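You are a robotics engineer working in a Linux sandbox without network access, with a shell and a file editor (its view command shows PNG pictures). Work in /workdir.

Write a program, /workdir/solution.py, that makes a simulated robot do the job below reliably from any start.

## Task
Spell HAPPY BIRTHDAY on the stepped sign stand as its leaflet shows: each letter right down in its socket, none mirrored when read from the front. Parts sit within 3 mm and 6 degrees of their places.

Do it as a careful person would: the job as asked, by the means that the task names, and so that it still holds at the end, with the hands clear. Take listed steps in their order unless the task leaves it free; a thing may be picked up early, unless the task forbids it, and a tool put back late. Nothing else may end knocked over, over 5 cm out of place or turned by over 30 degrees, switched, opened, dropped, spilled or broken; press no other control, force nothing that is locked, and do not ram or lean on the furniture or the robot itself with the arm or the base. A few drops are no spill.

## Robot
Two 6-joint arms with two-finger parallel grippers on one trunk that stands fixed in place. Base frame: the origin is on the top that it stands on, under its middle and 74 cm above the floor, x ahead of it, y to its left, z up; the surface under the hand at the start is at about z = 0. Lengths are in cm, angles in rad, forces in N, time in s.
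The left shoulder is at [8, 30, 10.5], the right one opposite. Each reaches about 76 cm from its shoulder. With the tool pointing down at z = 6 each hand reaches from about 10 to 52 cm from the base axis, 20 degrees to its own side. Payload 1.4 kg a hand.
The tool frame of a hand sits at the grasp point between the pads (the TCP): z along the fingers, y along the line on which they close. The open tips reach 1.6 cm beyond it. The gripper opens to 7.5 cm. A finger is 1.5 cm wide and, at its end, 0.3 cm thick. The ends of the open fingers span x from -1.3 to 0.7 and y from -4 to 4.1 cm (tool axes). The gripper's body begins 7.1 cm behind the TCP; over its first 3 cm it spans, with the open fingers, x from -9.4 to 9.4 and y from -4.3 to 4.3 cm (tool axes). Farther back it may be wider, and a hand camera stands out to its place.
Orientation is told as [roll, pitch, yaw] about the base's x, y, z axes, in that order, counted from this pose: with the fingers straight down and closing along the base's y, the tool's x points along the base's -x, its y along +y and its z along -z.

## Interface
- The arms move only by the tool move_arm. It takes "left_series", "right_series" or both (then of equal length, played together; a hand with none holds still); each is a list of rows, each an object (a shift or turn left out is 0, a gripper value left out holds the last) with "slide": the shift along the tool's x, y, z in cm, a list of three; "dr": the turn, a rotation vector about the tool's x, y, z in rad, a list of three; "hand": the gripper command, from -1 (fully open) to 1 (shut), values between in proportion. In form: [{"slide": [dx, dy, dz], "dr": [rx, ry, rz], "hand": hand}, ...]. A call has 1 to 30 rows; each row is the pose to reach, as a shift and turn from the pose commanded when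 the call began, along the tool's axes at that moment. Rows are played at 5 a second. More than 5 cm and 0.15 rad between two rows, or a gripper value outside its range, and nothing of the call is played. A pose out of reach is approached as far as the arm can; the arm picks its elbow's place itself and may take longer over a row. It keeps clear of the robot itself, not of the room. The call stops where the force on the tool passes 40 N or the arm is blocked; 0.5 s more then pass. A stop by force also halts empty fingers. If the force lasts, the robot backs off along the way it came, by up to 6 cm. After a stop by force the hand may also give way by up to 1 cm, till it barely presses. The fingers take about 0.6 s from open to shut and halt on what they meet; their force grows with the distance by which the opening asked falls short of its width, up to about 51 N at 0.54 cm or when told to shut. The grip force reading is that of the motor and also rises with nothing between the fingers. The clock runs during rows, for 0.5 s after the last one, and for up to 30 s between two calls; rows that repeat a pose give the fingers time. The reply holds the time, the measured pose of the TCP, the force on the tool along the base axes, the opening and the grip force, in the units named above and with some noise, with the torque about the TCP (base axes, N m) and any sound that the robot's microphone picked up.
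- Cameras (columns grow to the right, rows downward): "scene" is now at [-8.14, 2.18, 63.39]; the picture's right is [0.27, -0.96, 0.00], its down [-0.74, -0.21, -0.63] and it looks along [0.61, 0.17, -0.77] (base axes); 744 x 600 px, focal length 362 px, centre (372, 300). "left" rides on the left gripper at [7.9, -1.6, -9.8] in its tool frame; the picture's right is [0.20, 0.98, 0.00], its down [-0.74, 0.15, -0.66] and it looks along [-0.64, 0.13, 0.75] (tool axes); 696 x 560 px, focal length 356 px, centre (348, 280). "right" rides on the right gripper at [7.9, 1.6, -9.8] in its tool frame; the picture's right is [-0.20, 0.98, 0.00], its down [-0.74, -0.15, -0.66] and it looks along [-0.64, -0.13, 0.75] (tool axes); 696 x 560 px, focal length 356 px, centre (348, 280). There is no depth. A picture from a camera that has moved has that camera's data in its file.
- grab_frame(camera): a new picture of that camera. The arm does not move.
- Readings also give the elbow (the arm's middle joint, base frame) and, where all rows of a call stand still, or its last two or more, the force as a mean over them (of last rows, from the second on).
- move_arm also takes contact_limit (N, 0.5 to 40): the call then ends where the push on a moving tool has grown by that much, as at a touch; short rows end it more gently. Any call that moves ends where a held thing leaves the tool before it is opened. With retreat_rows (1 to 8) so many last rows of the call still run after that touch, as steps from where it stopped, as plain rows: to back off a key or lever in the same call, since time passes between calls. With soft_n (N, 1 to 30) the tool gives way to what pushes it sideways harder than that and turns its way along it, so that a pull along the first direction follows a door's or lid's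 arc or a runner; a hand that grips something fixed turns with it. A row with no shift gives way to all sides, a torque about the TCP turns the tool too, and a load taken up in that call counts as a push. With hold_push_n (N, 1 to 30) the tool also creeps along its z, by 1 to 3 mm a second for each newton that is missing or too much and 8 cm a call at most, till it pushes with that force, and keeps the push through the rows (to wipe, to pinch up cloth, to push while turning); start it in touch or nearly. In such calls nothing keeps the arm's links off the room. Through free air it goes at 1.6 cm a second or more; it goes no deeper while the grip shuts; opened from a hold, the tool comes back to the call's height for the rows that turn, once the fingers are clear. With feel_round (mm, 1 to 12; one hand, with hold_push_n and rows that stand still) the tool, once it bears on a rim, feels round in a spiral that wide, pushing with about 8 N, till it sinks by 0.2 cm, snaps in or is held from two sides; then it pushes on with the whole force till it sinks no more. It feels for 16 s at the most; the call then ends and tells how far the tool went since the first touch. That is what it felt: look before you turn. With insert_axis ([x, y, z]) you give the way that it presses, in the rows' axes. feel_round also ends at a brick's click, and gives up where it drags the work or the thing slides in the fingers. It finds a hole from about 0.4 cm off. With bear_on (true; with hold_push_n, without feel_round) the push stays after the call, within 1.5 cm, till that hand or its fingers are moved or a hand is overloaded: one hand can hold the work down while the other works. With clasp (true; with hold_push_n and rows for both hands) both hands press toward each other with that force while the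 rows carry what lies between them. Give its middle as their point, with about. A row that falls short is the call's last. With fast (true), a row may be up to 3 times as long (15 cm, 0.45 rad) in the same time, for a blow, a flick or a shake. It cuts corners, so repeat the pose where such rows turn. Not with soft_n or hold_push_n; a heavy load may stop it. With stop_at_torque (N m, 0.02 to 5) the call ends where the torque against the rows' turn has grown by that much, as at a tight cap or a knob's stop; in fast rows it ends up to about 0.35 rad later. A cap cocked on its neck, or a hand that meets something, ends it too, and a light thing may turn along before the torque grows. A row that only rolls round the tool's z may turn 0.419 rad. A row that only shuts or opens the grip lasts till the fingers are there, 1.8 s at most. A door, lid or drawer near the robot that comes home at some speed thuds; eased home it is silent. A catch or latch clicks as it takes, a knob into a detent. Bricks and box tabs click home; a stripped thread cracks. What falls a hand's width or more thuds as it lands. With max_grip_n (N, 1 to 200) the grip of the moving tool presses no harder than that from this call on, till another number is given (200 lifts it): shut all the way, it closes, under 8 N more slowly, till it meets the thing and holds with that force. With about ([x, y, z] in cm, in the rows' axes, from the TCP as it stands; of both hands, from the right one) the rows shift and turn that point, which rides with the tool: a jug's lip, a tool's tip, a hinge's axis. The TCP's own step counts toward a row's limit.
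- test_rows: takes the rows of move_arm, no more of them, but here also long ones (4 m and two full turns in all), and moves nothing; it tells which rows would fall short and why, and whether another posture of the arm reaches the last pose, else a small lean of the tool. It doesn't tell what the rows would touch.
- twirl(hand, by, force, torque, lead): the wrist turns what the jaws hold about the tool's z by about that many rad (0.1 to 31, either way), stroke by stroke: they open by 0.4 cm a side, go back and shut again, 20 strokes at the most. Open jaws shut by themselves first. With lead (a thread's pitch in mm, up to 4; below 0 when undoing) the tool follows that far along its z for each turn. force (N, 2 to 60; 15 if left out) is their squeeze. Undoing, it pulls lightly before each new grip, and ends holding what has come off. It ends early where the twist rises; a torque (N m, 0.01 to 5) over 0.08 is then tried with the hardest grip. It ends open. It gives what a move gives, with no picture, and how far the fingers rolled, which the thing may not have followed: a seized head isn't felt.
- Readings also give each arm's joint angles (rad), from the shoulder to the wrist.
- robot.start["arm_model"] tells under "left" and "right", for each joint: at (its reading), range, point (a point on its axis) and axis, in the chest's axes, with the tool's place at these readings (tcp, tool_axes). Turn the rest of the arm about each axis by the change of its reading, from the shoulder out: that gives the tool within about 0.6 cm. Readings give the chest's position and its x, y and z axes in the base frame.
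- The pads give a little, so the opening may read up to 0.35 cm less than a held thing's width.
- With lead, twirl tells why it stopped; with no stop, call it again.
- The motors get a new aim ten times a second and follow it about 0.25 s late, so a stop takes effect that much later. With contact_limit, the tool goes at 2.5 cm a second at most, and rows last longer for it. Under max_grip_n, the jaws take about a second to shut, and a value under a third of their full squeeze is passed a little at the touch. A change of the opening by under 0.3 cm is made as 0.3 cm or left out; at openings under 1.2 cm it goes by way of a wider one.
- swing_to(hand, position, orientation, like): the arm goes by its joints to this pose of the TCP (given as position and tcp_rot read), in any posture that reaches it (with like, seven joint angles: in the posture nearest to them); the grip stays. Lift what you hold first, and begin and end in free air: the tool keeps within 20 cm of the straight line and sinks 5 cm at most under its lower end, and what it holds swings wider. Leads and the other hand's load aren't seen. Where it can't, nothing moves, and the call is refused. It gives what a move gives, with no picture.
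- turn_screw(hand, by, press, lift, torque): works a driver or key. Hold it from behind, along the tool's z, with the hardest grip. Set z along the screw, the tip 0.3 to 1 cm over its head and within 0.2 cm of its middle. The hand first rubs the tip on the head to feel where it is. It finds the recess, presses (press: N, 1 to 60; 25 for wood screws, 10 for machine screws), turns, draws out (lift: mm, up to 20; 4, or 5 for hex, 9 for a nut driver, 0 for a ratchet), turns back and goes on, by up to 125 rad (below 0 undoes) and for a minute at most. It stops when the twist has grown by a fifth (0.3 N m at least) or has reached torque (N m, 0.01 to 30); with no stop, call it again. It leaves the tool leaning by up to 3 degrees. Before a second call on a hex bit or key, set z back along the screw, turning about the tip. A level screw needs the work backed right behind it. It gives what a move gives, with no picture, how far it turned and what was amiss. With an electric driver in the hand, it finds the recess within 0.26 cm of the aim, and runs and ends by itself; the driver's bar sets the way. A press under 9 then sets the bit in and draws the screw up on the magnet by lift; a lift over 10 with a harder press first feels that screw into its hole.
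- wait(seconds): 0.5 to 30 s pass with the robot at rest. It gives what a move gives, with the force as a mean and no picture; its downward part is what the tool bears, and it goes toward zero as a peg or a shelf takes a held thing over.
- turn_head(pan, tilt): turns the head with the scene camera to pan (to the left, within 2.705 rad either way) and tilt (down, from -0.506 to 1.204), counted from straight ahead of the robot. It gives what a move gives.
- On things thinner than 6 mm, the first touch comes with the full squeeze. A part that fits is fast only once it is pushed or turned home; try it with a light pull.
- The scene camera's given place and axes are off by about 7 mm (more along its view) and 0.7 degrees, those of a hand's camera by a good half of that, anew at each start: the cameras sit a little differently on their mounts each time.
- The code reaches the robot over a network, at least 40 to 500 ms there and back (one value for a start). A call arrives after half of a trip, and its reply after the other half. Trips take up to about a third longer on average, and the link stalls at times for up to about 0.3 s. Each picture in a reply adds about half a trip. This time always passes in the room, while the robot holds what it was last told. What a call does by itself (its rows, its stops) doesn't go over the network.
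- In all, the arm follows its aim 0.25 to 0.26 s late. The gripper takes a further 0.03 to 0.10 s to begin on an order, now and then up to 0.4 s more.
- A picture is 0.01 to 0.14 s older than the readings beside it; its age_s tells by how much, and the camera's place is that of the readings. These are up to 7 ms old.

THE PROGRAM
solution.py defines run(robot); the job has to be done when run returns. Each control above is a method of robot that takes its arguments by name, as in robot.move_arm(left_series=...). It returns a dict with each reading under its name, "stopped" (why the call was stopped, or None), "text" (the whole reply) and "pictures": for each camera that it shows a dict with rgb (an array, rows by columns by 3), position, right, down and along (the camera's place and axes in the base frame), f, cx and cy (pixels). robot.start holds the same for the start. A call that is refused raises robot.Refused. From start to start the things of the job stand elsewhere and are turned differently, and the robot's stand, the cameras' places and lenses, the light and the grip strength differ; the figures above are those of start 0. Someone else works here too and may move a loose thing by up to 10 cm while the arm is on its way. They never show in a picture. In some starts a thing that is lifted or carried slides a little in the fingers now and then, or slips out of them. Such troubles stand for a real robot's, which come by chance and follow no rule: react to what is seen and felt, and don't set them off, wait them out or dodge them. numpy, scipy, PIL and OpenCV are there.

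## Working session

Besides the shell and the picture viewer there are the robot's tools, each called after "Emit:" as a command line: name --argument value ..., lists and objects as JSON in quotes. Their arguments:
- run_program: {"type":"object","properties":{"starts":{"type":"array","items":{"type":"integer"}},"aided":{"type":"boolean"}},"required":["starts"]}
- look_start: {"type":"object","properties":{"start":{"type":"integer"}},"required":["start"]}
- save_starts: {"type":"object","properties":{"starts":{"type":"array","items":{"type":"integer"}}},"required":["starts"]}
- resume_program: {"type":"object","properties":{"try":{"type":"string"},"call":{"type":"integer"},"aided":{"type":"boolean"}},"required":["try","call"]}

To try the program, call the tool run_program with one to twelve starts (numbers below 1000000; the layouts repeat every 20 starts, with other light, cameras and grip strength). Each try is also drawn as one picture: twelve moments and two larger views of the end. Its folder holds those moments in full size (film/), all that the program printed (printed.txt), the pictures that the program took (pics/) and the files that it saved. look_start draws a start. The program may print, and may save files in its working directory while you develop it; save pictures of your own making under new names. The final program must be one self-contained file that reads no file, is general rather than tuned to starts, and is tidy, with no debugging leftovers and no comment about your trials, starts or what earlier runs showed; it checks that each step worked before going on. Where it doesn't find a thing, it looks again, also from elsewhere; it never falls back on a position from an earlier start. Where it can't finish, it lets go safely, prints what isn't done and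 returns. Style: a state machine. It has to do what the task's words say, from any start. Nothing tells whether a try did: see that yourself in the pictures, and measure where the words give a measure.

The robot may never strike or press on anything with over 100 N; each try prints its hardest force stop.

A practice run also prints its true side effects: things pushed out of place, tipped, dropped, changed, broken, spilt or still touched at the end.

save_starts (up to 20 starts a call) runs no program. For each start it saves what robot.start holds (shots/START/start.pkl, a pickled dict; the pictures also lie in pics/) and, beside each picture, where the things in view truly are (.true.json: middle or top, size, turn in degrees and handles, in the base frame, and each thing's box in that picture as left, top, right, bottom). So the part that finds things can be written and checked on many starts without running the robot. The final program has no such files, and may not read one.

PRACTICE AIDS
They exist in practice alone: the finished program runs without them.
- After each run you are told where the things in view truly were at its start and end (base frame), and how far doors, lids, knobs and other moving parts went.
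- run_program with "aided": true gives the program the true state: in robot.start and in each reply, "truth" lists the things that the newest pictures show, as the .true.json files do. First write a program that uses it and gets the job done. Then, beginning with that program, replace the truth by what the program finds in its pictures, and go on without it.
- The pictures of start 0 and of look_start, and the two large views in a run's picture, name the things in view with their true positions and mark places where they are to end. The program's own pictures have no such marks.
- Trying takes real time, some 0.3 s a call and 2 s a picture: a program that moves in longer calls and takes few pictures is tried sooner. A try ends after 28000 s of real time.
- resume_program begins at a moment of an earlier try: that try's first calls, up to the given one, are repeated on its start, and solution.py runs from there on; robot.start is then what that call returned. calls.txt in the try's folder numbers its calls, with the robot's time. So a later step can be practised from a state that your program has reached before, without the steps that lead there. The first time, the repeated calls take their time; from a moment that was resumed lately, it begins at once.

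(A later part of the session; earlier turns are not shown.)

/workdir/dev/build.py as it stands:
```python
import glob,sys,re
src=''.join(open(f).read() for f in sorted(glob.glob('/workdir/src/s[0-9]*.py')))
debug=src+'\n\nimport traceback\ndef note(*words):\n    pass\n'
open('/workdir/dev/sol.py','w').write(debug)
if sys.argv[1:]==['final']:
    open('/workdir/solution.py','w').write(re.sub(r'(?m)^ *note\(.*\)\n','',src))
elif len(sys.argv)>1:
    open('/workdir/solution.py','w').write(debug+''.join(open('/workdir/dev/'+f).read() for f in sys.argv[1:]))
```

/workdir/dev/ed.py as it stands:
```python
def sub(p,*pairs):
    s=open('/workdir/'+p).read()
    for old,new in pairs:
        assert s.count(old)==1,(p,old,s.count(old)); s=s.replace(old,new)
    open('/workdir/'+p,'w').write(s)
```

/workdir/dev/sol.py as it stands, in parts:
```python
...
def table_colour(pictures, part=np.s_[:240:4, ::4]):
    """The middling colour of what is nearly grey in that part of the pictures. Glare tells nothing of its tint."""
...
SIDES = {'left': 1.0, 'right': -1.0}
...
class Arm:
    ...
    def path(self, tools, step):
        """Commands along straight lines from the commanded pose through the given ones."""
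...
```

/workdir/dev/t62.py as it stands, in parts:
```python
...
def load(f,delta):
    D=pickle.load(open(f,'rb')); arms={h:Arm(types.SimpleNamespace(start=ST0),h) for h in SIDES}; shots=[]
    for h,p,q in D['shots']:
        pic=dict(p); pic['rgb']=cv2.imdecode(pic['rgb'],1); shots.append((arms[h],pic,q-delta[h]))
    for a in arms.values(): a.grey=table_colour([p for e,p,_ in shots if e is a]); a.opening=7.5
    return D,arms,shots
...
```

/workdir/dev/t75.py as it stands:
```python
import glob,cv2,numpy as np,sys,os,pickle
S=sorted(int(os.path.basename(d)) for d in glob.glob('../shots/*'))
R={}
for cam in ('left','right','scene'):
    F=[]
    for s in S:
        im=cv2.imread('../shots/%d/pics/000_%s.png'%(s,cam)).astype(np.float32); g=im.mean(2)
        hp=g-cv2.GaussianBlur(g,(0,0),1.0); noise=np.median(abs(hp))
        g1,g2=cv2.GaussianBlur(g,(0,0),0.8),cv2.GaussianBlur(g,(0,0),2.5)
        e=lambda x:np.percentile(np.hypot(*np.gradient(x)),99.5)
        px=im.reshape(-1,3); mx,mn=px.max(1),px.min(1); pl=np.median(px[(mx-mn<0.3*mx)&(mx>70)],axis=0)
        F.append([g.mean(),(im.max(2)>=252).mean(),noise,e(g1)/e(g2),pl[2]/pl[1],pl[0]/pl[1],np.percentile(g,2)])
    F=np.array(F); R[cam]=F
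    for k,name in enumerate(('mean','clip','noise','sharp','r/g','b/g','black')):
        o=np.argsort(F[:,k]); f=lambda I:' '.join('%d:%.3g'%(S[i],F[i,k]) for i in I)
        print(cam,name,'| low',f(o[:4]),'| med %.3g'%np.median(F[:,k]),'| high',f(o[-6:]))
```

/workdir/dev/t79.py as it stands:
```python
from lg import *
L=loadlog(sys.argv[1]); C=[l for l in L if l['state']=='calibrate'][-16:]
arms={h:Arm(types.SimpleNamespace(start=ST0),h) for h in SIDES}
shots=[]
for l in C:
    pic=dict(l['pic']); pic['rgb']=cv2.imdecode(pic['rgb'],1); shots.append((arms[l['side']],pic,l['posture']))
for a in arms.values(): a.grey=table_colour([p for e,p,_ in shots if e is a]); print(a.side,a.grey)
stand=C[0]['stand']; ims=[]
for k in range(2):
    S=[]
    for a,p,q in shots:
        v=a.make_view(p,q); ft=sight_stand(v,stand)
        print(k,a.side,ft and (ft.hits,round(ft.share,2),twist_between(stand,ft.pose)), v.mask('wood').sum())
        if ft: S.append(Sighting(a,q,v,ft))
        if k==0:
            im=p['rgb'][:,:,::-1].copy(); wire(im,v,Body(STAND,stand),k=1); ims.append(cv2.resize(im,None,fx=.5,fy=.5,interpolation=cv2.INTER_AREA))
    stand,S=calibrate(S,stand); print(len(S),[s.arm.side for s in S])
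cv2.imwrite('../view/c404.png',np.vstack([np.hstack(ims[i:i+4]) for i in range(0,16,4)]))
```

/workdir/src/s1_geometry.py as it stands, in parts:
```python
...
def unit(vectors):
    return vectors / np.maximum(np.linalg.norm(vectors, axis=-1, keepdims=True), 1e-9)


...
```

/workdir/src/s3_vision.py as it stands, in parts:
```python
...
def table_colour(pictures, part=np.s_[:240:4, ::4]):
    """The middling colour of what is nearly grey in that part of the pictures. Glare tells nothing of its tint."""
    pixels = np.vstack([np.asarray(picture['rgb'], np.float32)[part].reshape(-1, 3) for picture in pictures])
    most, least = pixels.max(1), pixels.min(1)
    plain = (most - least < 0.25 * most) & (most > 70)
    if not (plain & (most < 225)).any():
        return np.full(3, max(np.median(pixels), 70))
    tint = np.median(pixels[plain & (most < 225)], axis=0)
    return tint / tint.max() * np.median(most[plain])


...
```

```bash
cd /workdir; cat src/s8_job.py
```

```text
# ---------------------------------------------------------------- the job

SUNK = 0.25         # a letter that stands less high than this over its seat is in its socket
PRESS = 1.0         # how far below the seat the soft arm is sent, to press a letter home
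# Places round the aim, along and across the pads, at which a letter is pressed down until it sinks.
PROBES = ((0, 0), (-0.2, 0), (0.2, 0), (0, 0.2), (0, -0.2), (-0.3, 0.2), (0.3, -0.2), (-0.3, -0.2), (0.3, 0.2))
GRIP_HEIGHT = 3.4   # of the TCP over the sole of a letter that is held by its faces
PATIENCE = 30       # errands and setbacks allowed for each letter
# Places round the stand, in its frame, at which the hands look for letters.
SEARCH_SPOTS = ((-28, -12), (-30, 4), (-14, -22), (28, -12), (30, 6), (0, -16), (14, -22), (-38, -20), (-40, -4),
                (40, -8), (0, 0), (-14, 8), (14, 8), (0, -30), (30, -26), (-28, -30), (-34, 16), (34, 18))
HEAD_TURNS = tuple((pan, tilt) for tilt in (0.9, 0.7) for pan in (0.0, 0.5, -0.5))


class Moved(Exception):
    """The stand is not where it was."""


class Job:
    """The state machine. Each state is a method that returns the next state, or None at the end."""

    def __init__(self, robot):
        self.robot = robot
        self.arms = [Arm(robot, side) for side in SIDES]
        self.room = Room(self.arms)
        self.head_grey = table_colour([robot.start['pictures']['scene']], np.s_[250:500:4, 150:600:4])
        self.head_error, self.head_turns = np.eye(4), itertools.cycle(HEAD_TURNS)
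        self.hints = []             # kind and place of what may be a letter
        self.search_due, self.review_due = True, False
        self.errand = None
        self.held = None            # the grip, as measured, while a letter is in the hand
        self.misses = {arm: [np.zeros(2)] for arm in self.arms}     # where letters sank, from where they were aimed
        self.calibrated = False
        self.stand_is_sure = False  # the head has seen it in the open since the last letter was let go
        self.patience, self.record = PATIENCE, 0
        self.given_up, self.trouble = False, None

    def run(self):
        state, ways_out = self.prepare, iter((self.give_up, self.abandon, self.report))
        while state:
            try:
                state = state()
            except (Halted, ValueError, cv2.error) as trouble:      # a move failed, or a picture made no sense
                note('halted in', state.__name__, repr(trouble), '' if isinstance(trouble, Halted) else traceback.format_exc())
                self.setback(trouble)
                state = self.recover
            except Moved:
                note('moved in', state.__name__)
                state = self.locate
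            if self.patience <= 0 and state:
                state, self.patience = next(ways_out), PATIENCE / 2

    # ------------------------------------------------------------ moving and looking

    def setback(self, trouble):
        self.patience, self.trouble = self.patience - 2, trouble
        if self.errand:
            self.room.failures[self.errand.arm, self.errand.grip] += 1

    def hold_of(self, arm):
        return self.held.hold if self.held and self.errand.arm is arm else None

    def travel(self, arm, posture, opening=None):
        """Bring an arm to a posture through free air, with the other one out of the way."""
        self.check_stand()
        self.park(*(other for other in self.arms if other is not arm))
        self.follow(arm, posture, opening)

    def park(self, *arms):
        for arm in arms:
            if abs(arm.posture - PARKED).max() > 0.1:
                self.follow(arm, PARKED)

    def follow(self, arm, posture, opening=None):
        if not arm.in_step:
            arm.get_in_step()
        for via in self.room.route(arm, posture, max(opening or 0, arm.opening), self.hold_of(arm)):
            arm.sweep(via, opening)

    def look_from_head(self):
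        picture = self.robot.grab_frame(camera='scene')['pictures']['scene']
        pose = from_axes([picture['right'], picture['down'], picture['along']], picture['position'])
        screens = [body for arm in self.arms for body in arm.bodies()]
        return View(picture, self.head_grey, pose @ self.head_error, screens)

    def true_head(self, view, seen):
        """Correct the pose of the head's camera, which shows the stand there, so that it shows it where it is."""
        pose = self.room.stand.pose @ inverse(seen) @ view.pose
        self.head_error, view.pose = self.head_error @ inverse(view.pose) @ pose, pose

    def check_stand(self):
        """Make sure from the head, as far as the arms let it see, that the stand has not been moved."""
        room, view = self.room, self.look_from_head()
        kept = confirm_stand(view, room.stand.pose, room.seated, room.loose)
        if kept is None:
            raise Moved
        note('  head', kept.sought, kept.share, gap(kept.pose, room.stand.pose)[0])
        if kept.share < 0.7:
            found = find_stand(view, room.seated, room.stand.pose)
            note('  head found', found and (found.hits, kept.hits, gap(found.pose, room.stand.pose)))
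            if found and found.hits > 1.1 * kept.hits and not is_near(found.pose, room.stand.pose, 0.5, 0.03):
                raise Moved

    def look_at(self, target, distances, rate, slants=SLANTS):
        """Take a picture of a point from the side that is rated lowest, from farther off if need be; or None."""
        for scale in (1, 1.6):
            choices = []
            for arm in self.room.working:
                for posture in self.room.viewpoints(arm, target, scale * np.array(distances), slants):
                    eye = arm.camera(posture)[:3, 3]
                    clear = min(body.cast(eye, target[None])[0] for body in self.room.bodies())
                    if clear > 1 - 3 / np.linalg.norm(target - eye):
                        cost = 0.15 * np.linalg.norm(posture - arm.posture) + rate(unit(eye - target))
                        choices.append((cost, arm, posture))
            for _, arm, posture in sorted(choices, key=lambda choice: choice[0])[:3]:
                with contextlib.suppress(Halted):
                    self.travel(arm, posture, FULL_OPENING)
                    return arm.look()
        return None

    def look_at_hold(self, lifted=True):
        """Take a picture with the hand that holds a letter, and measure how it holds it."""
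        arm, letter = self.errand.arm, self.errand.letter
        if not self.held.matches(arm.opening):
            raise Halted('the letter has left the fingers')
        view = arm.look()
        hold = find_hold(view, letter, arm.tool(), self.held.hold, self.room.bodies(), lifted)
        self.held = replace(self.held, hold=hold)
        letter.pose = arm.tool() @ inverse(hold)
        view.screens.append(letter)
        return view

    def stand_in(self, view, number):
        """The pose of the stand by a hand's picture, made to fit best at that socket. It must not have been moved."""
        room = self.room
        fit = fit_pose(STAND, room.stand.pose, [view], [0.3, 0.3, 0.3, 0.004, 0.004, 0.01], (8, 6, 4, 4),
                       room.bodies(but=room.stand), pivot=np.eye(4) if number is None else SEATS[number][1])
        note('  stand', fit.sought, fit.share, gap(fit.pose, room.stand.pose)[0])
        if fit.sought <= 120:
            self.check_stand()
        elif not self.stand_is_sure:
            least = 0.3 if number is None else 0.45
            if fit.share < least or not confirm_stand(view, fit.pose, room.seated, room.loose):
                raise Moved
        return fit.pose

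    def observe(self, view, wanted=None):
        """Bring the list of loose letters up to date with a picture. Returns those that it shows."""
        room, shown, doubted = self.room, [], []
        for letter in list(room.loose):
            others = room.bodies(but=letter)
            if in_sight(view, letter, others, 0.2 if letter is wanted else 0.65):
                again = find_again(view, letter, others)
                in_place = again.cover > 0.7 and is_near(again.pose, letter.pose, 0.6, 0.15)
                if again.quality > FAIR or letter is wanted and in_place:
                    letter.update(again)
                    shown.append(letter)
                elif again.quality > POOR or again.range > 60:
                    doubted.append(letter)
                else:
                    note('gone', letter.kind, letter.middle, again.quality, again.range)
                    room.loose.remove(letter)
                    self.search_due = True
        for kind, pixels, point in colour_patches(view, [body for body in room.bodies() if body not in doubted]):
            others = [body for body in room.bodies() if body not in doubted]
            letter = match_upright(view, kind, pixels, others) if point[2] < 2.6 else None
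            if letter and room.stand.distance(place(letter.pose, LETTER_BALLS[:, :3])).min() > -0.3:
                note('new', kind, letter.middle, letter.upright, letter.quality, letter.range)
                room.loose.append(letter)
                shown.append(letter)
            else:
                self.hints.append((kind, point))
        for pair in itertools.combinations(room.loose, 2):
            if np.linalg.norm(pair[0].middle - pair[1].middle) < 2:
                double = min(pair, key=lambda letter: (letter in shown, letter.quality))
                room.loose = [letter for letter in room.loose if letter is not double]
        return [letter for letter in shown if letter in room.loose]

    def examine(self, kind, point):
        """Look at a patch of colour from several sides, until it is known as a letter, however it lies, or as none."""
        def sameness(way):
            return 3 * max((way @ unit(each.eye - point) for each in views), default=0)

        room, views, patches = self.room, [], []
        missing = room.missing().count(kind)
        for _ in range(4):
            view = self.look_at(point, (22, 28), sameness)
            if view is None:
                break
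            self.observe(view)
            near = [(np.linalg.norm(there - point), pixels, there)
                    for each, pixels, there in colour_patches(view, room.bodies())
                    if each == kind and np.linalg.norm(there - point) < 7]
            if room.missing().count(kind) < missing or not (near or patches):
                break
            views.append(view)
            if near:
                _, pixels, point = min(near, key=lambda each: each[0])
                patches.append((view, pixels))
            if len(patches) >= 3 or len(patches) == 2 and len(views) == 4:
                letter = match_fallen(patches, kind, point, room.bodies())
                note('examine', kind, len(views), len(patches), letter.middle, letter.quality, letter.lead, letter.pose[2, :3])
                if letter.quality > GOOD:
                    room.loose.append(letter)
                    break

    def look_at_seat(self, view, number):
        """The letter that was put in a seat as a picture shows it, and whether it is right down and reads right."""
        room = self.room
        letter = room.seated[number]
        seat = self.stand_in(view, number) @ inverse(room.stand.pose) @ letter.pose
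        others, spread = room.bodies(but=letter), (0.08, 0.08, 0.4, 0.03, 0.03, 0.03)
        tries = [judge(view, letter.kind, shift(rise * Z) @ seat @ turn(yaw * Z), others, spread)
                 for rise, yaw in ((0, 0), (0.7, 0), (0, math.pi * (letter.kind in ONE_WAY)))]
        seen = max(tries, key=lambda each: each.quality)
        error = twist_between(seat, seen.pose)
        note('  seat', number, letter.kind, [round(float(t.quality), 2) for t in tries], error)
        return seen, seen.quality > FAIR and error[2] < SUNK and np.linalg.norm(error[3:]) < 0.1

    def face_seats(self, numbers):
        """Look at seats from the front; a letter that is not as it should be counts as loose again."""
        room, unseen = self.room, list(numbers)
        while unseen:
            target = room.seated[unseen[0]].middle
            view = self.look_at(target, (22, 26, 30), lambda way: 3 * way @ room.stand.pose[:3, 1], (0.7, 0.9, 1.1))
            if view is None:
                raise Halted('the sign cannot be seen from the front')
            shown = [number for number in unseen if np.linalg.norm(room.seated[number].middle - target) < 11
                     and in_sight(view, room.seated[number], room.bodies(but=room.seated[number]), 0.8)]
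            for number in shown or unseen[:1]:
                unseen.remove(number)
                seen, right = self.look_at_seat(view, number)
                if not right:
                    del room.seated[number]
                    self.hints.append((seen.kind, seen.middle))
                    self.search_due = True
                    if seen.quality > GOOD:
                        seen.lead = 2 * SURE
                        room.loose.append(seen)

    def next_seat(self):
        return next((number for number in range(len(SEATS)) if number not in self.room.seated), None)

    # ------------------------------------------------------------ states

    def prepare(self):
        """Draw both arms back, and find the stand and its leaflet from the head."""
        for arm in self.arms:
            arm.get_in_step()
            arm.sweep(np.append(arm.posture[0], PARKED[1:]), FULL_OPENING)
            arm.sweep(PARKED)
        return self.locate

    def locate(self):
        """Find the stand from the head. The letters in it are taken to have gone along."""
        room = self.room
        self.patience -= 2
        last = room.stand.pose if self.calibrated else None
        fit = last is not None and find_stand(self.look_from_head(), room.seated, last)
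        if fit:
            room.set_stand(fit.pose)
        self.free_hand()
        self.park(*self.arms)
        view = self.look_from_head()
        fit = find_stand(view, room.seated, last)
        if fit is None:
            self.trouble = 'the stand was not found'
            return self.turn_head
        note('locate', fit.hits, fit.share, twist_between(room.stand.pose, fit.pose))
        room.set_stand(fit.pose)
        self.true_head(view, fit.pose)
        if room.home is FAR_AWAY:
            room.home, room.leaflet.pose = room.stand.pose, find_leaflet(view, room.stand.pose @ shift(9.2 * Y))
        if not self.calibrated:
            return self.calibrate
        self.stand_is_sure = True
        self.observe(view)
        if self.held:
            return self.divert if self.errand.seat is None else self.carry
        return self.choose

    def turn_head(self):
        """Look for the stand in another direction."""
        pan, tilt = next(self.head_turns)
        self.robot.turn_head(pan=pan, tilt=tilt)
        return self.locate

    def calibrate(self):
        """Look at the stand with each hand from many sides, to learn where the hands truly are."""
        room, rough, shots = self.room, self.room.stand.pose, []
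        for arm in self.arms:
            arm.set_errors(np.zeros(len(ERROR_SPREAD)))
            chosen = spread_out(np.vstack([room.viewpoints(arm, place(rough, np.array([aside, 0, 4])), (26, 34))
                                           for aside in (-5, 5)]), 8)
            while chosen:
                posture = chosen.pop(int(np.linalg.norm(chosen - arm.posture, axis=1).argmin()))
                with contextlib.suppress(Halted):
                    self.travel(arm, posture)
                    shots.append((arm, *arm.shoot()))
            if pictures := [picture for each, picture, _ in shots if each is arm]:
                arm.grey = table_colour(pictures)
        self.park(*self.arms)
        self.check_stand()
        views = [(arm, posture, View(picture, arm.grey, *arm.outlook(posture))) for arm, picture, posture in shots]
        for _ in range(2):
            sightings = [Sighting(*each, fit) for each in views if (fit := sight_stand(each[2], room.stand.pose))]
            stand, sightings = calibrate(sightings, room.stand.pose)
            room.set_stand(stand)
            for arm, posture, view in views:
                view.pose, view.screens = arm.outlook(posture)
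        room.working = [arm for arm in self.arms if sum(each.arm is arm for each in sightings) >= 4]
        note('calibration', len(shots), len(sightings), len(room.working), gap(rough, stand))
        if not room.working:
            raise Halted('the hands do not see the stand')
        head = self.look_from_head()
        self.true_head(head, rough)
        room.leaflet.pose = find_leaflet(head, room.stand.pose @ inverse(rough) @ room.leaflet.pose)
        for arm, _, view in views:
            if arm in room.working:
                self.observe(view)
        self.calibrated = True
        return self.search

    def search(self):
        """Look for the letters that are not accounted for: from the head, at likely places, then all round."""
        room, tried = self.room, []
        if room.missing():
            self.park(*self.arms)
            self.observe(self.look_from_head())
        spots = [place(room.home, np.array([x, y, 2.5])) for x, y in SEARCH_SPOTS]
        room.wary = True
        while room.missing() and spots:
            self.hints = [(kind, point) for kind, point in self.hints if kind in room.missing()
                          and sum(kind == other and np.linalg.norm(point - there) < 4 for other, there in tried) < 2]
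            self.hints.sort(key=lambda hint: np.linalg.norm(hint[1] - room.stand.middle))
            if self.hints:
                tried.append(self.hints.pop(0))
                self.examine(*tried[-1])
            else:
                side = unit(room.random.normal(size=3) * [1, 1, 0])
                if view := self.look_at(spots.pop(0), (34,), lambda way: -0.3 * way @ side):
                    self.observe(view)
        note('search', room.missing(), len(room.loose), len(tried), len(SEARCH_SPOTS) - len(spots))
        self.hints, self.search_due, room.wary = [], False, False
        return self.choose

    def choose(self):
        """Plan for the next letter in the leaflet's order."""
        room, number = self.room, self.next_seat()
        self.errand = None
        self.patience -= 1
        if self.given_up:
            return self.finish
        if number is None or self.review_due:
            return self.review
        if number > self.record:
            self.patience, self.record = PATIENCE, number
            room.failures.clear()
            room.slack = 0.0
        kind = SEATS[number][0]
        letters = [letter for letter in room.loose if letter.kind == kind]
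        if not letters and not self.search_due:
            self.patience, self.trouble, self.search_due = self.patience - 10, f'no {kind} was found', True
        if self.search_due:
            return self.search
        self.errand = (cheapest(room.plan(letter, number) for letter in letters)
                       or room.make_room(room.seat(number)[:3, 3], reach=7)
                       or cheapest(room.make_room(letter.middle, but=letter) for letter in letters))
        if self.errand is None:
            note('no way', number, [letter.pose for letter in letters])
            self.patience, self.trouble = self.patience - 5, f'there is no way to bring the {kind} to its socket'
            room.slack = min(room.slack + 0.25, 0.5)
            self.hints += [(letter.kind, letter.middle) for letter in letters]
            room.loose = [letter for letter in room.loose if letter not in letters]
            self.search_due = True
            return self.choose
        letter = self.errand.letter
        note('errand', number, letter.kind, self.errand.arm.side, (FACE_GRIPS + FOOT_GRIPS + ODD_GRIPS).index(self.errand.grip), self.errand.seat, self.errand.cost, letter.lead)
        return self.inspect if letter.kind in ONE_WAY and letter.upright and letter.lead < SURE else self.pick

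    def inspect(self):
        """Look a letter in the face, to tell its front from its back."""
        letter = self.errand.letter
        view = self.look_at(letter.middle, (20, 26), lambda way: -2 * abs(way @ letter.pose[:3, 1]))
        if view:
            self.observe(view)
        letter.lead += SURE / 2
        return self.choose

    def pick(self):
        """Take the letter, if it still is where it was seen."""
        room, errand = self.room, self.errand
        arm, letter, grip = errand.arm, errand.letter, errand.grip
        planned = letter.pose
        self.travel(arm, arm.aim(arm.way_up(planned @ grip.skew @ grip.hold)[-1]), grip.wide)
        view = arm.look()
        self.stand_in(view, None)
        if letter not in self.observe(view, letter):
            note('pick: not shown')
            room.loose = [other for other in room.loose if other is not letter]
            self.setback(f'the {letter.kind} was not where it had been seen')
            self.hints.append((letter.kind, letter.middle))
            self.search_due = True
            return self.choose
        station = room.station(arm, letter.pose @ grip.skew, grip, letter, least=-0.05)
        if not station or not is_near(planned, letter.pose, 1.5, 0.2):
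            note('pick: changed', bool(station), gap(planned, letter.pose))
            return self.choose
        arm.glide(*station.way[:3:-1], step=1.3)
        arm.settle(station.way[3], 0.25)
        arm.glide(*station.way[2:0:-1], step=1.3)
        arm.settle(station.way[0], 0.15)
        arm.set_opening(0, 5)
        room.loose.remove(letter)
        if not grip.matches(arm.opening):
            raise Halted('the fingers missed the letter')
        along_pads = twist_between(grip.hold, inverse(letter.pose @ grip.skew) @ arm.tool()) * [1, 0, 1, 0, 1, 0]
        self.held = replace(grip, hold=grip.hold @ from_twist(along_pads), skew=np.eye(4))
        self.look_at_hold(lifted=False)
        arm.rise()
        return self.carry

    def carry(self):
        """Bring the letter to the gate above its place, and see that the place is as expected."""
        room, errand = self.room, self.errand
        arm, least = errand.arm, -0.5 if errand.seat is None else -0.1
        for _ in range(3):
            station = room.station(arm, room.stand.pose @ errand.target @ errand.tilt, self.held, least=least)
            if not station:
                break
            if not is_near(arm.tool(), station.gate, 1.5, 0.15):
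                self.travel(arm, arm.aim(station.gate))
            self.check_stand()
            view = self.look_at_hold()
            self.stand_in(view, errand.seat)
            self.observe(view)
            station = room.station(arm, room.stand.pose @ errand.target @ errand.tilt, self.held, least=least)
            if station and is_near(arm.tool(), station.gate, 1.5, 0.15):
                arm.glide(*station.way[:1:-1], step=1.3)
                arm.settle(station.way[1], 0.2)
                return self.set_down if errand.seat is None else self.insert
        return self.divert

    def divert(self):
        """Find a spot on the table for a letter that cannot go where it was meant to."""
        self.setback('a letter could not be brought to its place')
        room, letter, pickups = self.room, self.errand.letter, [(self.errand.arm, self.held, 0)]
        errand = room.relay(letter, pickups, least=-0.4) or room.relay(letter, pickups, lying=True, least=-0.4)
        note('divert', bool(errand))
        if errand is None:
            raise Halted('no spot for the letter')
        self.errand = errand
        return self.carry

    def insert(self):
        """Line the letter up with its socket by sight and press it home; where it lands on the rim, try beside."""
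        errand = self.errand
        arm, misses = errand.arm, self.misses[errand.arm]

        def over(rise):
            tool = arm.ease(shift(aim + rise * Z) @ seat @ self.held.hold, max(0.08, 0.06 * rise), about=GRIP_HEIGHT)
            if tool is None:
                raise Halted('the seat is out of reach')
            return tool

        def reached():
            return (arm.tool() @ inverse(self.held.hold) - seat)[:3, 3]

        sunk = SUNK
        for probe in PROBES:
            seat = self.stand_in(self.look_at_hold(), errand.seat) @ errand.target
            axes = level_frame(seat @ self.held.hold)[:3, :2]
            aim = axes @ (np.median(misses[-5:], axis=0) + probe)
            arm.come_down(over(SOCKET[2] + 1.1), over(SOCKET[2] + 0.3))
            if reached()[2] > SOCKET[2] + 1.1:
                break
            arm.glide(over(-PRESS), step=0.08)
            if 0.1 < reached()[2] < SOCKET[2]:
                arm.rock(over(-1.5 * PRESS), GRIP_HEIGHT)
            note('  push', probe, aim @ axes, reached() @ axes, reached()[2])
            if reached()[2] < sunk:
                misses.append(reached() @ axes)
                return self.let_go
            sunk = max(sunk, reached()[2] - 0.6)
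            arm.glide(over(SOCKET[2] + 0.6), step=0.7)
        note('  FAILED')
        arm.rise()
        self.setback(f'the {errand.letter.kind} did not go into its socket')
        self.review_due = True
        return self.carry if self.room.failures[arm, errand.grip] < 2 else self.divert

    def set_down(self):
        """Lower the letter until it stands on the table."""
        arm = self.errand.arm
        self.look_at_hold()
        tool = self.room.stand.pose @ self.errand.target @ self.errand.tilt @ self.held.hold
        arm.glide(shift(-0.45 * Z) @ tool, step=0.25)
        return self.let_go

    def let_go(self):
        """Open the fingers, draw them off upward, and see how the letter stands."""
        room, errand = self.room, self.errand
        arm, letter = errand.arm, errand.letter
        arm.relax()
        arm.set_opening(self.held.wide, 4)
        self.held = None
        letter.pose, letter.range = room.stand.pose @ errand.target, 20.0
        if errand.seat is None:
            room.loose.append(letter)
        else:
            room.seated[errand.seat] = letter
        arm.rise()
        view = arm.look()
        self.observe(view)
        if errand.seat is not None and not self.look_at_seat(view, errand.seat)[1]:
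            self.face_seats([errand.seat])
        self.stand_is_sure = False
        return self.choose

    def free_hand(self):
        """Bring a hand that is down among the things up into free air."""
        if self.errand:
            arm = self.errand.arm
            if self.room.clearance(arm, arm.posture, arm.opening, self.hold_of(arm), floor=LETTER_HEIGHT)[0] < 0.3:
                if not self.held:
                    arm.set_opening(max(arm.opening, self.errand.grip.wide))
                arm.rise()

    def recover(self):
        """After a move that failed: get the hand free, and see whether it still holds its letter."""
        room, errand = self.room, self.errand
        if errand:
            arm = errand.arm
            arm.read(self.robot.wait(seconds=0.5))
            if self.held and not self.held.matches(arm.opening):
                self.held = None
            if not self.held and errand.letter not in room.bodies():
                self.hints.append((errand.letter.kind, arm.tool()[:3, 3] * [1, 1, 0] + 1.5 * Z))
                self.search_due = True
        self.free_hand()
        if self.held:
            return self.divert if self.given_up else self.carry
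        return self.choose if self.calibrated or self.given_up else self.locate

    def review(self):
        """Read the sign from the front: each letter down in its socket, and the right way round."""
        room, self.review_due = self.room, False
        self.face_seats(sorted(room.seated, key=lambda number: abs(abs(SEATS[number][1][0, 3]) - 7)))
        return self.finish if self.next_seat() is None else self.choose

    def give_up(self):
        """Take no more letters, and set down the one that is in the hand."""
        self.given_up = True
        return self.recover

    def abandon(self):
        """Lower a letter for which no spot was found until it touches, and let it go there."""
        if self.held:
            arm = self.errand.arm
            arm.feel_down(place(arm.tool() @ inverse(self.held.hold), LETTER_BALLS[:, :3])[:, 2].min() + 0.5)
            arm.set_opening(self.held.wide, 4)
            self.held = None
            arm.rise()
        return self.finish

    def finish(self):
        """Draw both hands well clear."""
        self.park(*self.arms)
        return self.report

    def report(self):
        """Say what is done and what is not."""
        empty = [f'{kind} (place {number + 1})' for number, (kind, _) in enumerate(SEATS)
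                 if number not in self.room.seated]
        if empty:
            print('Not done. Not in their sockets:', ', '.join(empty))
        else:
            print('HAPPY BIRTHDAY stands on the sign' + (', but could not be read over.' if self.given_up else '.'))
        if self.given_up:
            print('Last trouble:', self.trouble)
        return None


def run(robot):
    Job(robot).run()
```

```bash
cd /workdir/dev; cat lg.py; python t75.py 2>&1 | cut -c1-250; cat > t80.py <<'E'
import cv2,numpy as np
rows=[]
for s in (1031,1014,1093,1143,1131,0):
    rows.append(np.hstack([cv2.resize(cv2.imread('../shots/%d/pics/000_%s.png'%(s,c)),(348,280),interpolation=cv2.INTER_AREA) for c in ('left','right','scene')]))
cv2.imwrite('../view/casts.png',np.hstack([np.vstack(rows[:3]),np.vstack(rows[3:])]))
E
python t80.py
```

```text
import pickle,glob,types,sys
from sol import *
import sol
from off import draw,crop,tpose
np.set_printoptions(precision=3,suppress=True,linewidth=200)
ST0=pickle.load(open('../shots/0/start.pkl','rb'))
def loadlog(run):
    L=pickle.load(open(glob.glob('../runs/%s/log.pkl'%run)[0],'rb')); return L
Arm.make_view=lambda a,p,q: View(p,a.grey,*a.outlook(q))
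def viewof(l):
    a=Arm(types.SimpleNamespace(start=ST0),l['side']); a.set_errors(l['errors']); a.grey=l['grey']; a.opening=l['opening']
    pic=dict(l['pic']); pic['rgb']=cv2.imdecode(pic['rgb'],1)
    a.posture=l['posture']; v=a.make_view(pic,l['posture']); return a,v
def wire(im,view,body,col=(255,255,0),k=3):
    for s in body.shape.solids:
        if hasattr(s,'corners'):
            p=view.project(place(body.pose,s.corners)); h=cv2.convexHull(((p+0.5)*k).astype(np.int32)); cv2.polylines(im,[h],True,col,1,cv2.LINE_AA)
def resid(l,v,S,pose,held,roi=(140,0,490,300),k=4,reach=5):
    im=cv2.imdecode(l['pic']['rgb'],1)[:,:,::-1]; x0,y0,x1,y1=roi
    c=cv2.resize(im[y0:y1,x0:x1],None,fx=k,fy=k,interpolation=cv2.INTER_CUBIC)
    P,uv,n,_=v.find_edges(Body(S,pose),held,reach,None); e=v.edge_errors(pose,np.eye(4),P,uv,n)[0]
    for q,ee,nn in zip(v.project(place(pose,P)),e,n):
        p=((q+0.5)-[x0,y0])*k-0.5; cv2.circle(c,tuple((p*16).astype(int)),20,(0,0,255),-1,cv2.LINE_AA,4); cv2.line(c,tuple((p*16).astype(int)),tuple(((p-ee*nn*20)*16).astype(int)),(255,0,0),1,cv2.LINE_AA,4)
    return c
left mean | low 1077:89.3 17:91.7 1121:92.9 1092:95 | med 114 | high 1151:133 1018:134 1055:136 3:136 13:136 1066:177
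left clip | low 0:0 4:0 5:0 11:0 | med 1.67e-05 | high 1055:0.0253 1112:0.0284 13:0.0451 3:0.056 1128:0.0611 1066:0.2
left noise | low 1022:0.365 1143:0.395 1119:0.413 1110:0.417 | med 0.713 | high 1017:1.39 1124:1.39 1024:1.41 1075:1.41 1095:1.43 9:1.46
left sharp | low 1094:1.89 1138:1.91 1003:1.94 1104:1.94 | med 2.31 | high 2:2.72 1100:2.72 1047:2.73 1062:2.74 1126:2.75 1092:2.78
left r/g | low 1093:0.863 1142:0.866 1143:0.869 1024:0.872 | med 0.945 | high 1016:0.993 1042:1 1047:1 1128:1.01 1075:1.02 1139:1.02
left b/g | low 1097:0.908 1121:0.911 1115:0.911 1042:0.913 | med 0.981 | high 1147:1.04 1009:1.05 1093:1.05 1079:1.06 1031:1.07 1131:1.08
left black | low 17:23.3 1077:24.3 19:25.7 1129:25.7 | med 33 | high 1057:41.3 1055:42 13:42.3 1128:43 1018:44.7 1066:62
right mean | low 1138:93.1 1109:98.3 1092:100 1101:102 | med 128 | high 1127:157 1144:160 1082:160 3:162 1040:166 404:184
right clip | low 1030:0 1035:0 1062:0 1075:0 | med 0.00424 | high 1144:0.131 3:0.178 1040:0.179 1127:0.186 1082:0.21 404:0.321
right noise | low 1084:0.407 1060:0.416 14:0.42 7:0.43 | med 0.788 | high 1026:1.36 1:1.37 1132:1.38 1117:1.4 1068:1.44 1013:1.48
right sharp | low 1075:1.86 1090:1.86 1060:1.87 1143:1.87 | med 2.2 | high 1106:2.55 1121:2.55 1061:2.56 1133:2.57 1012:2.58 1026:2.59
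right r/g | low 1031:0.84 17:0.852 1132:0.865 1024:0.885 | med 0.95 | high 1113:1.03 3:1.03 1032:1.04 1075:1.04 1042:1.04 1014:1.13
right b/g | low 1155:0.893 1014:0.893 1133:0.919 1115:0.919 | med 0.994 | high 1108:1.05 1009:1.05 1024:1.05 1134:1.06 1031:1.06 1154:1.07
right black | low 1138:25 1109:26.7 1035:27 1102:27 | med 35.7 | high 1059:45.3 1086:45.7 3:46.7 1144:46.7 1082:49.7 404:55.3
scene mean | low 1024:127 1103:129 1001:129 1045:130 | med 159 | high 1145:180 1132:183 1076:183 1122:185 1031:186 1079:189
scene clip | low 5:0 404:0 1009:0 1024:0 | med 0.00782 | high 1145:0.0773 1122:0.0912 1132:0.118 1076:0.131 1031:0.139 1079:0.163
scene noise | low 1027:0.41 1159:0.417 1118:0.417 1139:0.422 | med 0.741 | high 1072:1.45 1021:1.45 1010:1.45 1097:1.49 1096:1.56 1151:1.57
scene sharp | low 1011:2.25 1073:2.26 1154:2.29 1118:2.29 | med 2.59 | high 1016:2.88 1:2.88 1151:2.9 1114:2.91 1128:2.92 1068:2.93
scene r/g | low 1003:0.878 1143:0.883 1009:0.887 1141:0.895 | med 0.96 | high 1149:1.02 1150:1.03 1042:1.03 16:1.04 1014:1.05 1126:1.07
scene b/g | low 1133:0.91 1128:0.914 1150:0.917 1151:0.925 | med 0.989 | high 1009:1.05 1154:1.06 1143:1.06 1125:1.07 1131:1.08 1031:1.09
scene black | low 1050:33.3 1045:34.7 1024:35.7 1012:36 | med 46.7 | high 1102:55.7 1132:55.7 1081:56 1028:56.7 1031:59.7 1079:60.3
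```

View /workdir/view/casts.png

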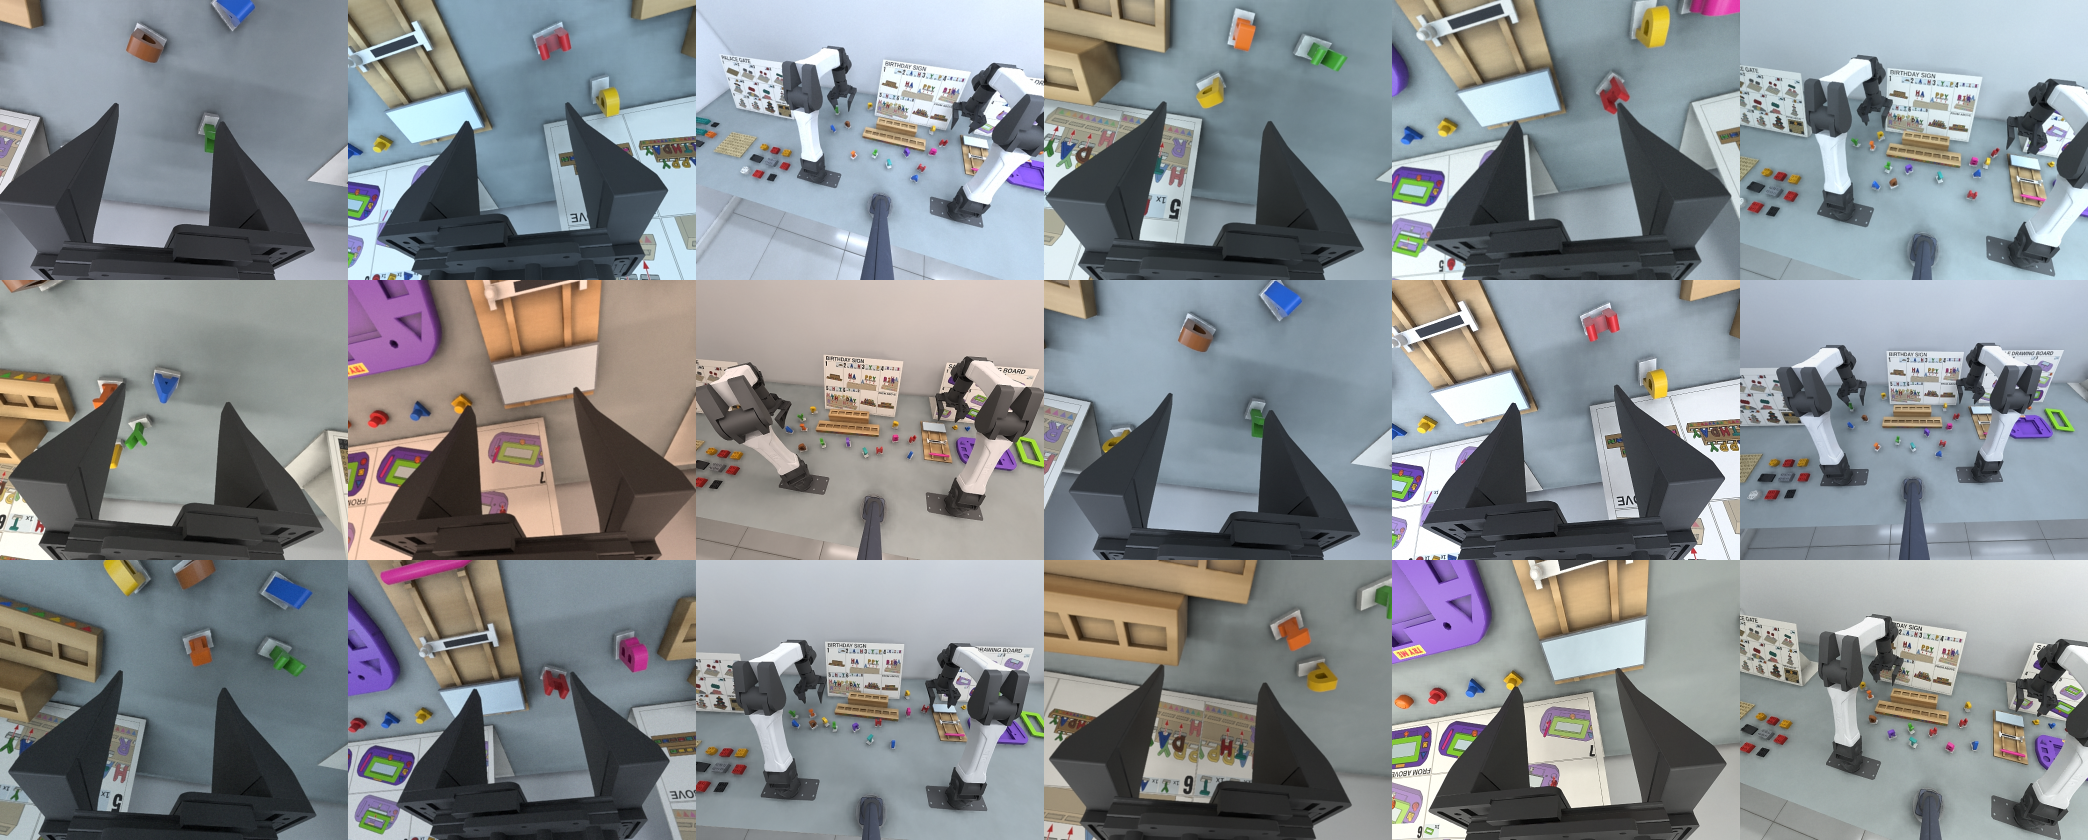

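```bash
cd /workdir/dev; cat > t81.py <<'E'
from lg import *
import os
def new(pictures, part=np.s_[:240:4, ::4]):
    whole, pixels = (np.vstack([picture['rgb'][cut].reshape(-1, 3) for picture in pictures]) + 1.0 for cut in (np.s_[::4, ::4], part))
    cast = np.median((whole / whole.mean(1, keepdims=True))[whole.max(1) < 225], axis=0)
    most, even = pixels.max(1), pixels / cast
    plain = (np.ptp(even, axis=1) < 0.2 * even.max(1)) & (most > 70)
    tint = np.median(pixels[plain & (most < 225)], axis=0)
    return tint / tint.max() * np.median(most[plain]) - 1, cast
S=sorted(int(os.path.basename(d)) for d in glob.glob('../shots/*'))
for cam,part in (('left',np.s_[:240:4, ::4]),('right',np.s_[:240:4, ::4]),('scene',np.s_[250:500:4, 150:600:4])):
    R=[]
    for s in S:
        p=[{'rgb':cv2.imread('../shots/%d/pics/000_%s.png'%(s,cam))[:,:,::-1]}]
        o=table_colour(p,part); n,c=new(p,part); r=n/n.mean()/c
        R.append((abs(o-n).max(),s,o,n,c,r))
    R.sort(key=lambda r:-r[0]); print(cam,'median diff',np.median([r[0] for r in R]),'table/cast',np.min([r[5] for r in R],0),np.max([r[5] for r in R],0))
    for r in R[:5]: print('  ',r[1],r[2].round(),r[3].round(),r[4])
for run in sorted(glob.glob('../runs/042_*'))+sorted(glob.glob('../runs/033_*')):
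    if not os.path.exists(run+'/log.pkl'): continue
    L=pickle.load(open(run+'/log.pkl','rb')); C=[l for l in L if l['state']=='calibrate'][-16:]
    for h in SIDES:
        P=[{'rgb':cv2.imdecode(l['pic']['rgb'],1)} for l in C if l['side']==h]
        n,c=new(P); print(run[8:],h,table_colour(P).round(),n.round(),c,n/n.mean()/c)
E
python t81.py
```

```text
left median diff 0.0 table/cast [0.952 0.998 0.999] [1.    1.01  1.038]
   1065 [126. 141. 140.] [121. 136. 139.] [0.946 1.031 1.032]
   1024 [115. 133. 137.] [110. 128. 136.] [0.911 1.024 1.073]
   1060 [128. 141. 147.] [123. 137. 146.] [0.935 1.011 1.065]
   1143 [128. 148. 155.] [125. 145. 154.] [0.9   1.025 1.083]
   1095 [127. 138. 139.] [128. 140. 140.] [0.961 1.024 1.021]
right median diff 0.0013016611704586012 table/cast [0.973 0.997 0.997] [0.999 1.014 1.01 ]
   1031 [171. 167. 142.] [126. 154. 170.] [0.845 1.021 1.137]
   1132 [167. 193. 192.] [155. 184. 193.] [0.881 1.036 1.085]
   1108 [132. 145. 149.] [120. 138. 149.] [0.891 1.008 1.099]
   13 [146. 163. 166.] [138. 154. 162.] [0.912 1.017 1.073]
   17 [142. 168. 163.] [135. 167. 171.] [0.86  1.056 1.085]
scene median diff 0.0004391878058385146 table/cast [0.972 1.001 0.997] [0.998 1.015 1.014]
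   1031 [165. 184. 200.] [163. 182. 199.] [0.911 0.998 1.094]
   5 [135. 144. 138.] [136. 145. 139.] [0.998 1.026 0.984]
   1142 [148. 164. 163.] [147. 164. 164.] [0.95  1.026 1.028]
   1099 [155. 164. 162.] [154. 164. 163.] [0.983 1.013 1.007]
   1083 [156. 160. 150.] [156. 160. 149.] [1.026 1.022 0.957]
042_start1031 left [160. 169. 179.] [159. 169. 180.] [0.955 0.995 1.062] [0.985 1.001 1.002]
042_start1031 right [180. 185. 163.] [132. 162. 180.] [0.846 1.02  1.138] [0.988 1.004 1.002]
042_start1066 left [250. 251. 245.] [250. 251. 244.] [1.025 1.005 0.976] [0.982 1.007 1.006]
042_start1066 right [140. 147. 144.] [139. 147. 145.] [0.981 1.02  1.007] [0.986 1.003 1.002]
042_start1077 left [134. 140. 136.] [132. 140. 137.] [0.983 1.026 1.   ] [0.985 1.001 1.005]
042_start1077 right [168. 169. 163.] [168. 169. 163.] [1.031 1.012 0.966] [0.978 1.002 1.012]
042_start1079 left [164. 181. 188.] [162. 180. 190.] [0.921 1.012 1.072] [0.991 1.002 1.001]
042_start1079 right [157. 172. 180.] [155. 171. 181.] [0.926 1.009 1.072] [0.992 1.002 1.   ]
042_start1082 left [128. 131. 130.] [128. 131. 130.] [1.011 1.003 0.995] [0.977 1.007 1.007]
042_start1082 right [186. 205. 203.] [185. 205. 205.] [0.951 1.03  1.027] [0.98  1.004 1.007]
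042_start1094 left [138. 148. 144.] [136. 149. 147.] [0.969 1.029 1.012] [0.975 1.006 1.009]
042_start1094 right [131. 144. 142.] [130. 145. 144.] [0.949 1.037 1.023] [0.98  1.001 1.008]
042_start1138 left [143. 148. 148.] [141. 147. 148.] [0.99  1.01  1.009] [0.979 1.002 1.01 ]
042_start1138 right [132. 136. 135.] [132. 136. 136.] [1.    1.007 1.   ] [0.98  1.003 1.01 ]
042_start404 left [173. 177. 172.] [173. 177. 173.] [1.013 1.013 0.984] [0.979 1.003 1.008]
042_start404 right [245. 254. 248.] [244. 254. 249.] [0.997 1.008 1.   ] [0.982 1.013 1.   ]
033_start400 left [160. 166. 163.] [160. 167. 166.] [0.988 1.018 1.004] [0.984 0.999 1.006]
033_start400 right [162. 171. 169.] [160. 170. 170.] [0.978 1.017 1.015] [0.981 1.003 1.005]
033_start401 left [131. 143. 137.] [131. 143. 138.] [0.974 1.038 0.998] [0.979 1.003 1.007]
033_start401 right [136. 145. 137.] [136. 145. 137.] [1.    1.034 0.974] [0.976 1.006 1.009]
033_start402 left [148. 152. 144.] [148. 152. 144.] [1.026 1.027 0.955] [0.974 1.001 1.019]
033_start402 right [146. 155. 149.] [143. 154. 148.] [0.986 1.034 0.989] [0.977 1.004 1.009]
033_start403 left [158. 167. 161.] [156. 167. 160.] [0.991 1.033 0.986] [0.977 1.005 1.007]
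033_start403 right [169. 178. 171.] [167. 177. 171.] [0.989 1.028 0.994] [0.983 1.004 1.003]
033_start404 left [167. 170. 166.] [166. 170. 166.] [1.011 1.014 0.986] [0.981 1.003 1.006]
033_start404 right [245. 254. 250.] [245. 254. 250.] [0.998 1.007 1.   ] [0.983 1.01  1.002]
033_start406 left [176. 180. 173.] [176. 180. 173.] [1.021 1.016 0.973] [0.977 1.005 1.008]
033_start406 right [166. 175. 171.] [165. 174. 172.] [0.982 1.021 1.008] [0.985 1.002 1.002]
033_start407 left [193. 203. 202.] [192. 203. 203.] [0.975 1.015 1.018] [0.989 1.002 1.   ]
033_start407 right [169. 170. 166.] [168. 170. 166.] [1.018 1.007 0.983] [0.982 1.005 1.005]
033_start408 left [152. 164. 165.] [150. 164. 166.] [0.951 1.024 1.034] [0.984 1.002 1.004]
033_start408 right [152. 167. 167.] [149. 165. 167.] [0.943 1.028 1.037] [0.984 1.001 1.005]
033_start409 left [155. 164. 153.] [155. 164. 155.] [1.    1.038 0.97 ] [0.98  1.002 1.01 ]
033_start409 right [141. 146. 136.] [141. 146. 136.] [1.02  1.032 0.956] [0.98  1.004 1.008]
```

```bash
cd /workdir/dev; cat > t82.py <<'E'
from ed import sub
sub('src/s3_vision.py',('''    """The middling colour of what is nearly grey in that part of the pictures. Glare tells nothing of its tint."""
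    pixels = np.vstack([np.asarray(picture['rgb'], np.float32)[part].reshape(-1, 3) for picture in pictures])
    most, least = pixels.max(1), pixels.min(1)
    plain = (most - least < 0.25 * most) & (most > 70)
''','''    """The middling colour of what is grey in that part of the pictures, but for the colour cast of the whole.

    Glare tells nothing of the tint.
    """
    whole, pixels = (np.vstack([np.asarray(picture['rgb'], np.float32)[cut].reshape(-1, 3) for picture in pictures])
                     for cut in (np.s_[::4, ::4], part))
    cast = np.median(unit(whole[whole.max(1) < 225] + 1), axis=0)
    most, even = pixels.max(1), pixels / cast
    plain = (np.ptp(even, axis=1) < 0.2 * even.max(1)) & (most > 70)
'''))
E
python t82.py; grep -n "def unit" -A4 ../src/s1_geometry.py; python build.py dbg.py main.py; python build.py; python t79.py 042_start1031 | cut -c1-150 | tail -20; ls -la ../solution.py; grep -c "even" ../solution.py
```

```text
110:def unit(vectors):
111-    return vectors / np.maximum(np.linalg.norm(vectors, axis=-1, keepdims=True), 1e-9)
112-
113-
114-def dot(first, second):
0 right (544, 0.9, array([-1.403,  0.331, -0.197,  0.024, -0.045,  0.063])) 33716
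0 right (571, 0.93, array([-1.897,  0.323, -0.431, -0.028, -0.047,  0.065])) 79579
16 ['left', 'left', 'left', 'left', 'left', 'left', 'left', 'left', 'right', 'right', 'right', 'right', 'right', 'right', 'right', 'right']
1 left (465, 0.96, array([ 0.065, -0.079,  0.064,  0.   , -0.001, -0.003])) 62748
1 left (525, 0.94, array([ 0.005,  0.041, -0.003,  0.   ,  0.002,  0.   ])) 67884
1 left (493, 0.96, array([-0.026,  0.068, -0.016, -0.004, -0.001,  0.004])) 109392
1 left (464, 0.96, array([ 0.014,  0.005, -0.004, -0.001, -0.001, -0.001])) 64073
1 left (416, 0.94, array([-0.138,  0.053, -0.077, -0.003,  0.001,  0.002])) 64684
1 left (525, 0.92, array([-0.122,  0.032,  0.014,  0.001,  0.002,  0.001])) 39597
1 left (555, 0.96, array([ 0.104, -0.187, -0.018, -0.001, -0.   , -0.003])) 58913
1 left (574, 0.96, array([ 0.048, -0.041,  0.038,  0.002, -0.002, -0.001])) 82565
1 right (454, 0.99, array([-0.242, -0.037,  0.075,  0.002,  0.004,  0.002])) 36939
1 right (509, 0.91, array([-0.004,  0.099,  0.037,  0.001, -0.001, -0.001])) 65921
1 right (346, 0.93, array([ 0.079,  0.046, -0.023, -0.   ,  0.002,  0.002])) 54914
1 right (571, 0.98, array([ 0.115,  0.083,  0.037,  0.001, -0.001, -0.003])) 40807
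1 right (470, 0.96, array([-0.009, -0.043, -0.015, -0.002, -0.   ,  0.002])) 66663
1 right (290, 0.89, array([ 0.114, -0.018, -0.008, -0.005,  0.   , -0.001])) 48547
1 right (544, 0.9, array([ 0.211,  0.039, -0.386, -0.005, -0.008, -0.004])) 33716
1 right (571, 0.94, array([-0.121, -0.087,  0.082, -0.001,  0.004,  0.003])) 79579
16 ['left', 'left', 'left', 'left', 'left', 'left', 'left', 'left', 'right', 'right', 'right', 'right', 'right', 'right', 'right', 'right']
-rw-r--r-- 1 agent agent 114654 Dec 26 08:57 ../solution.py
3
```

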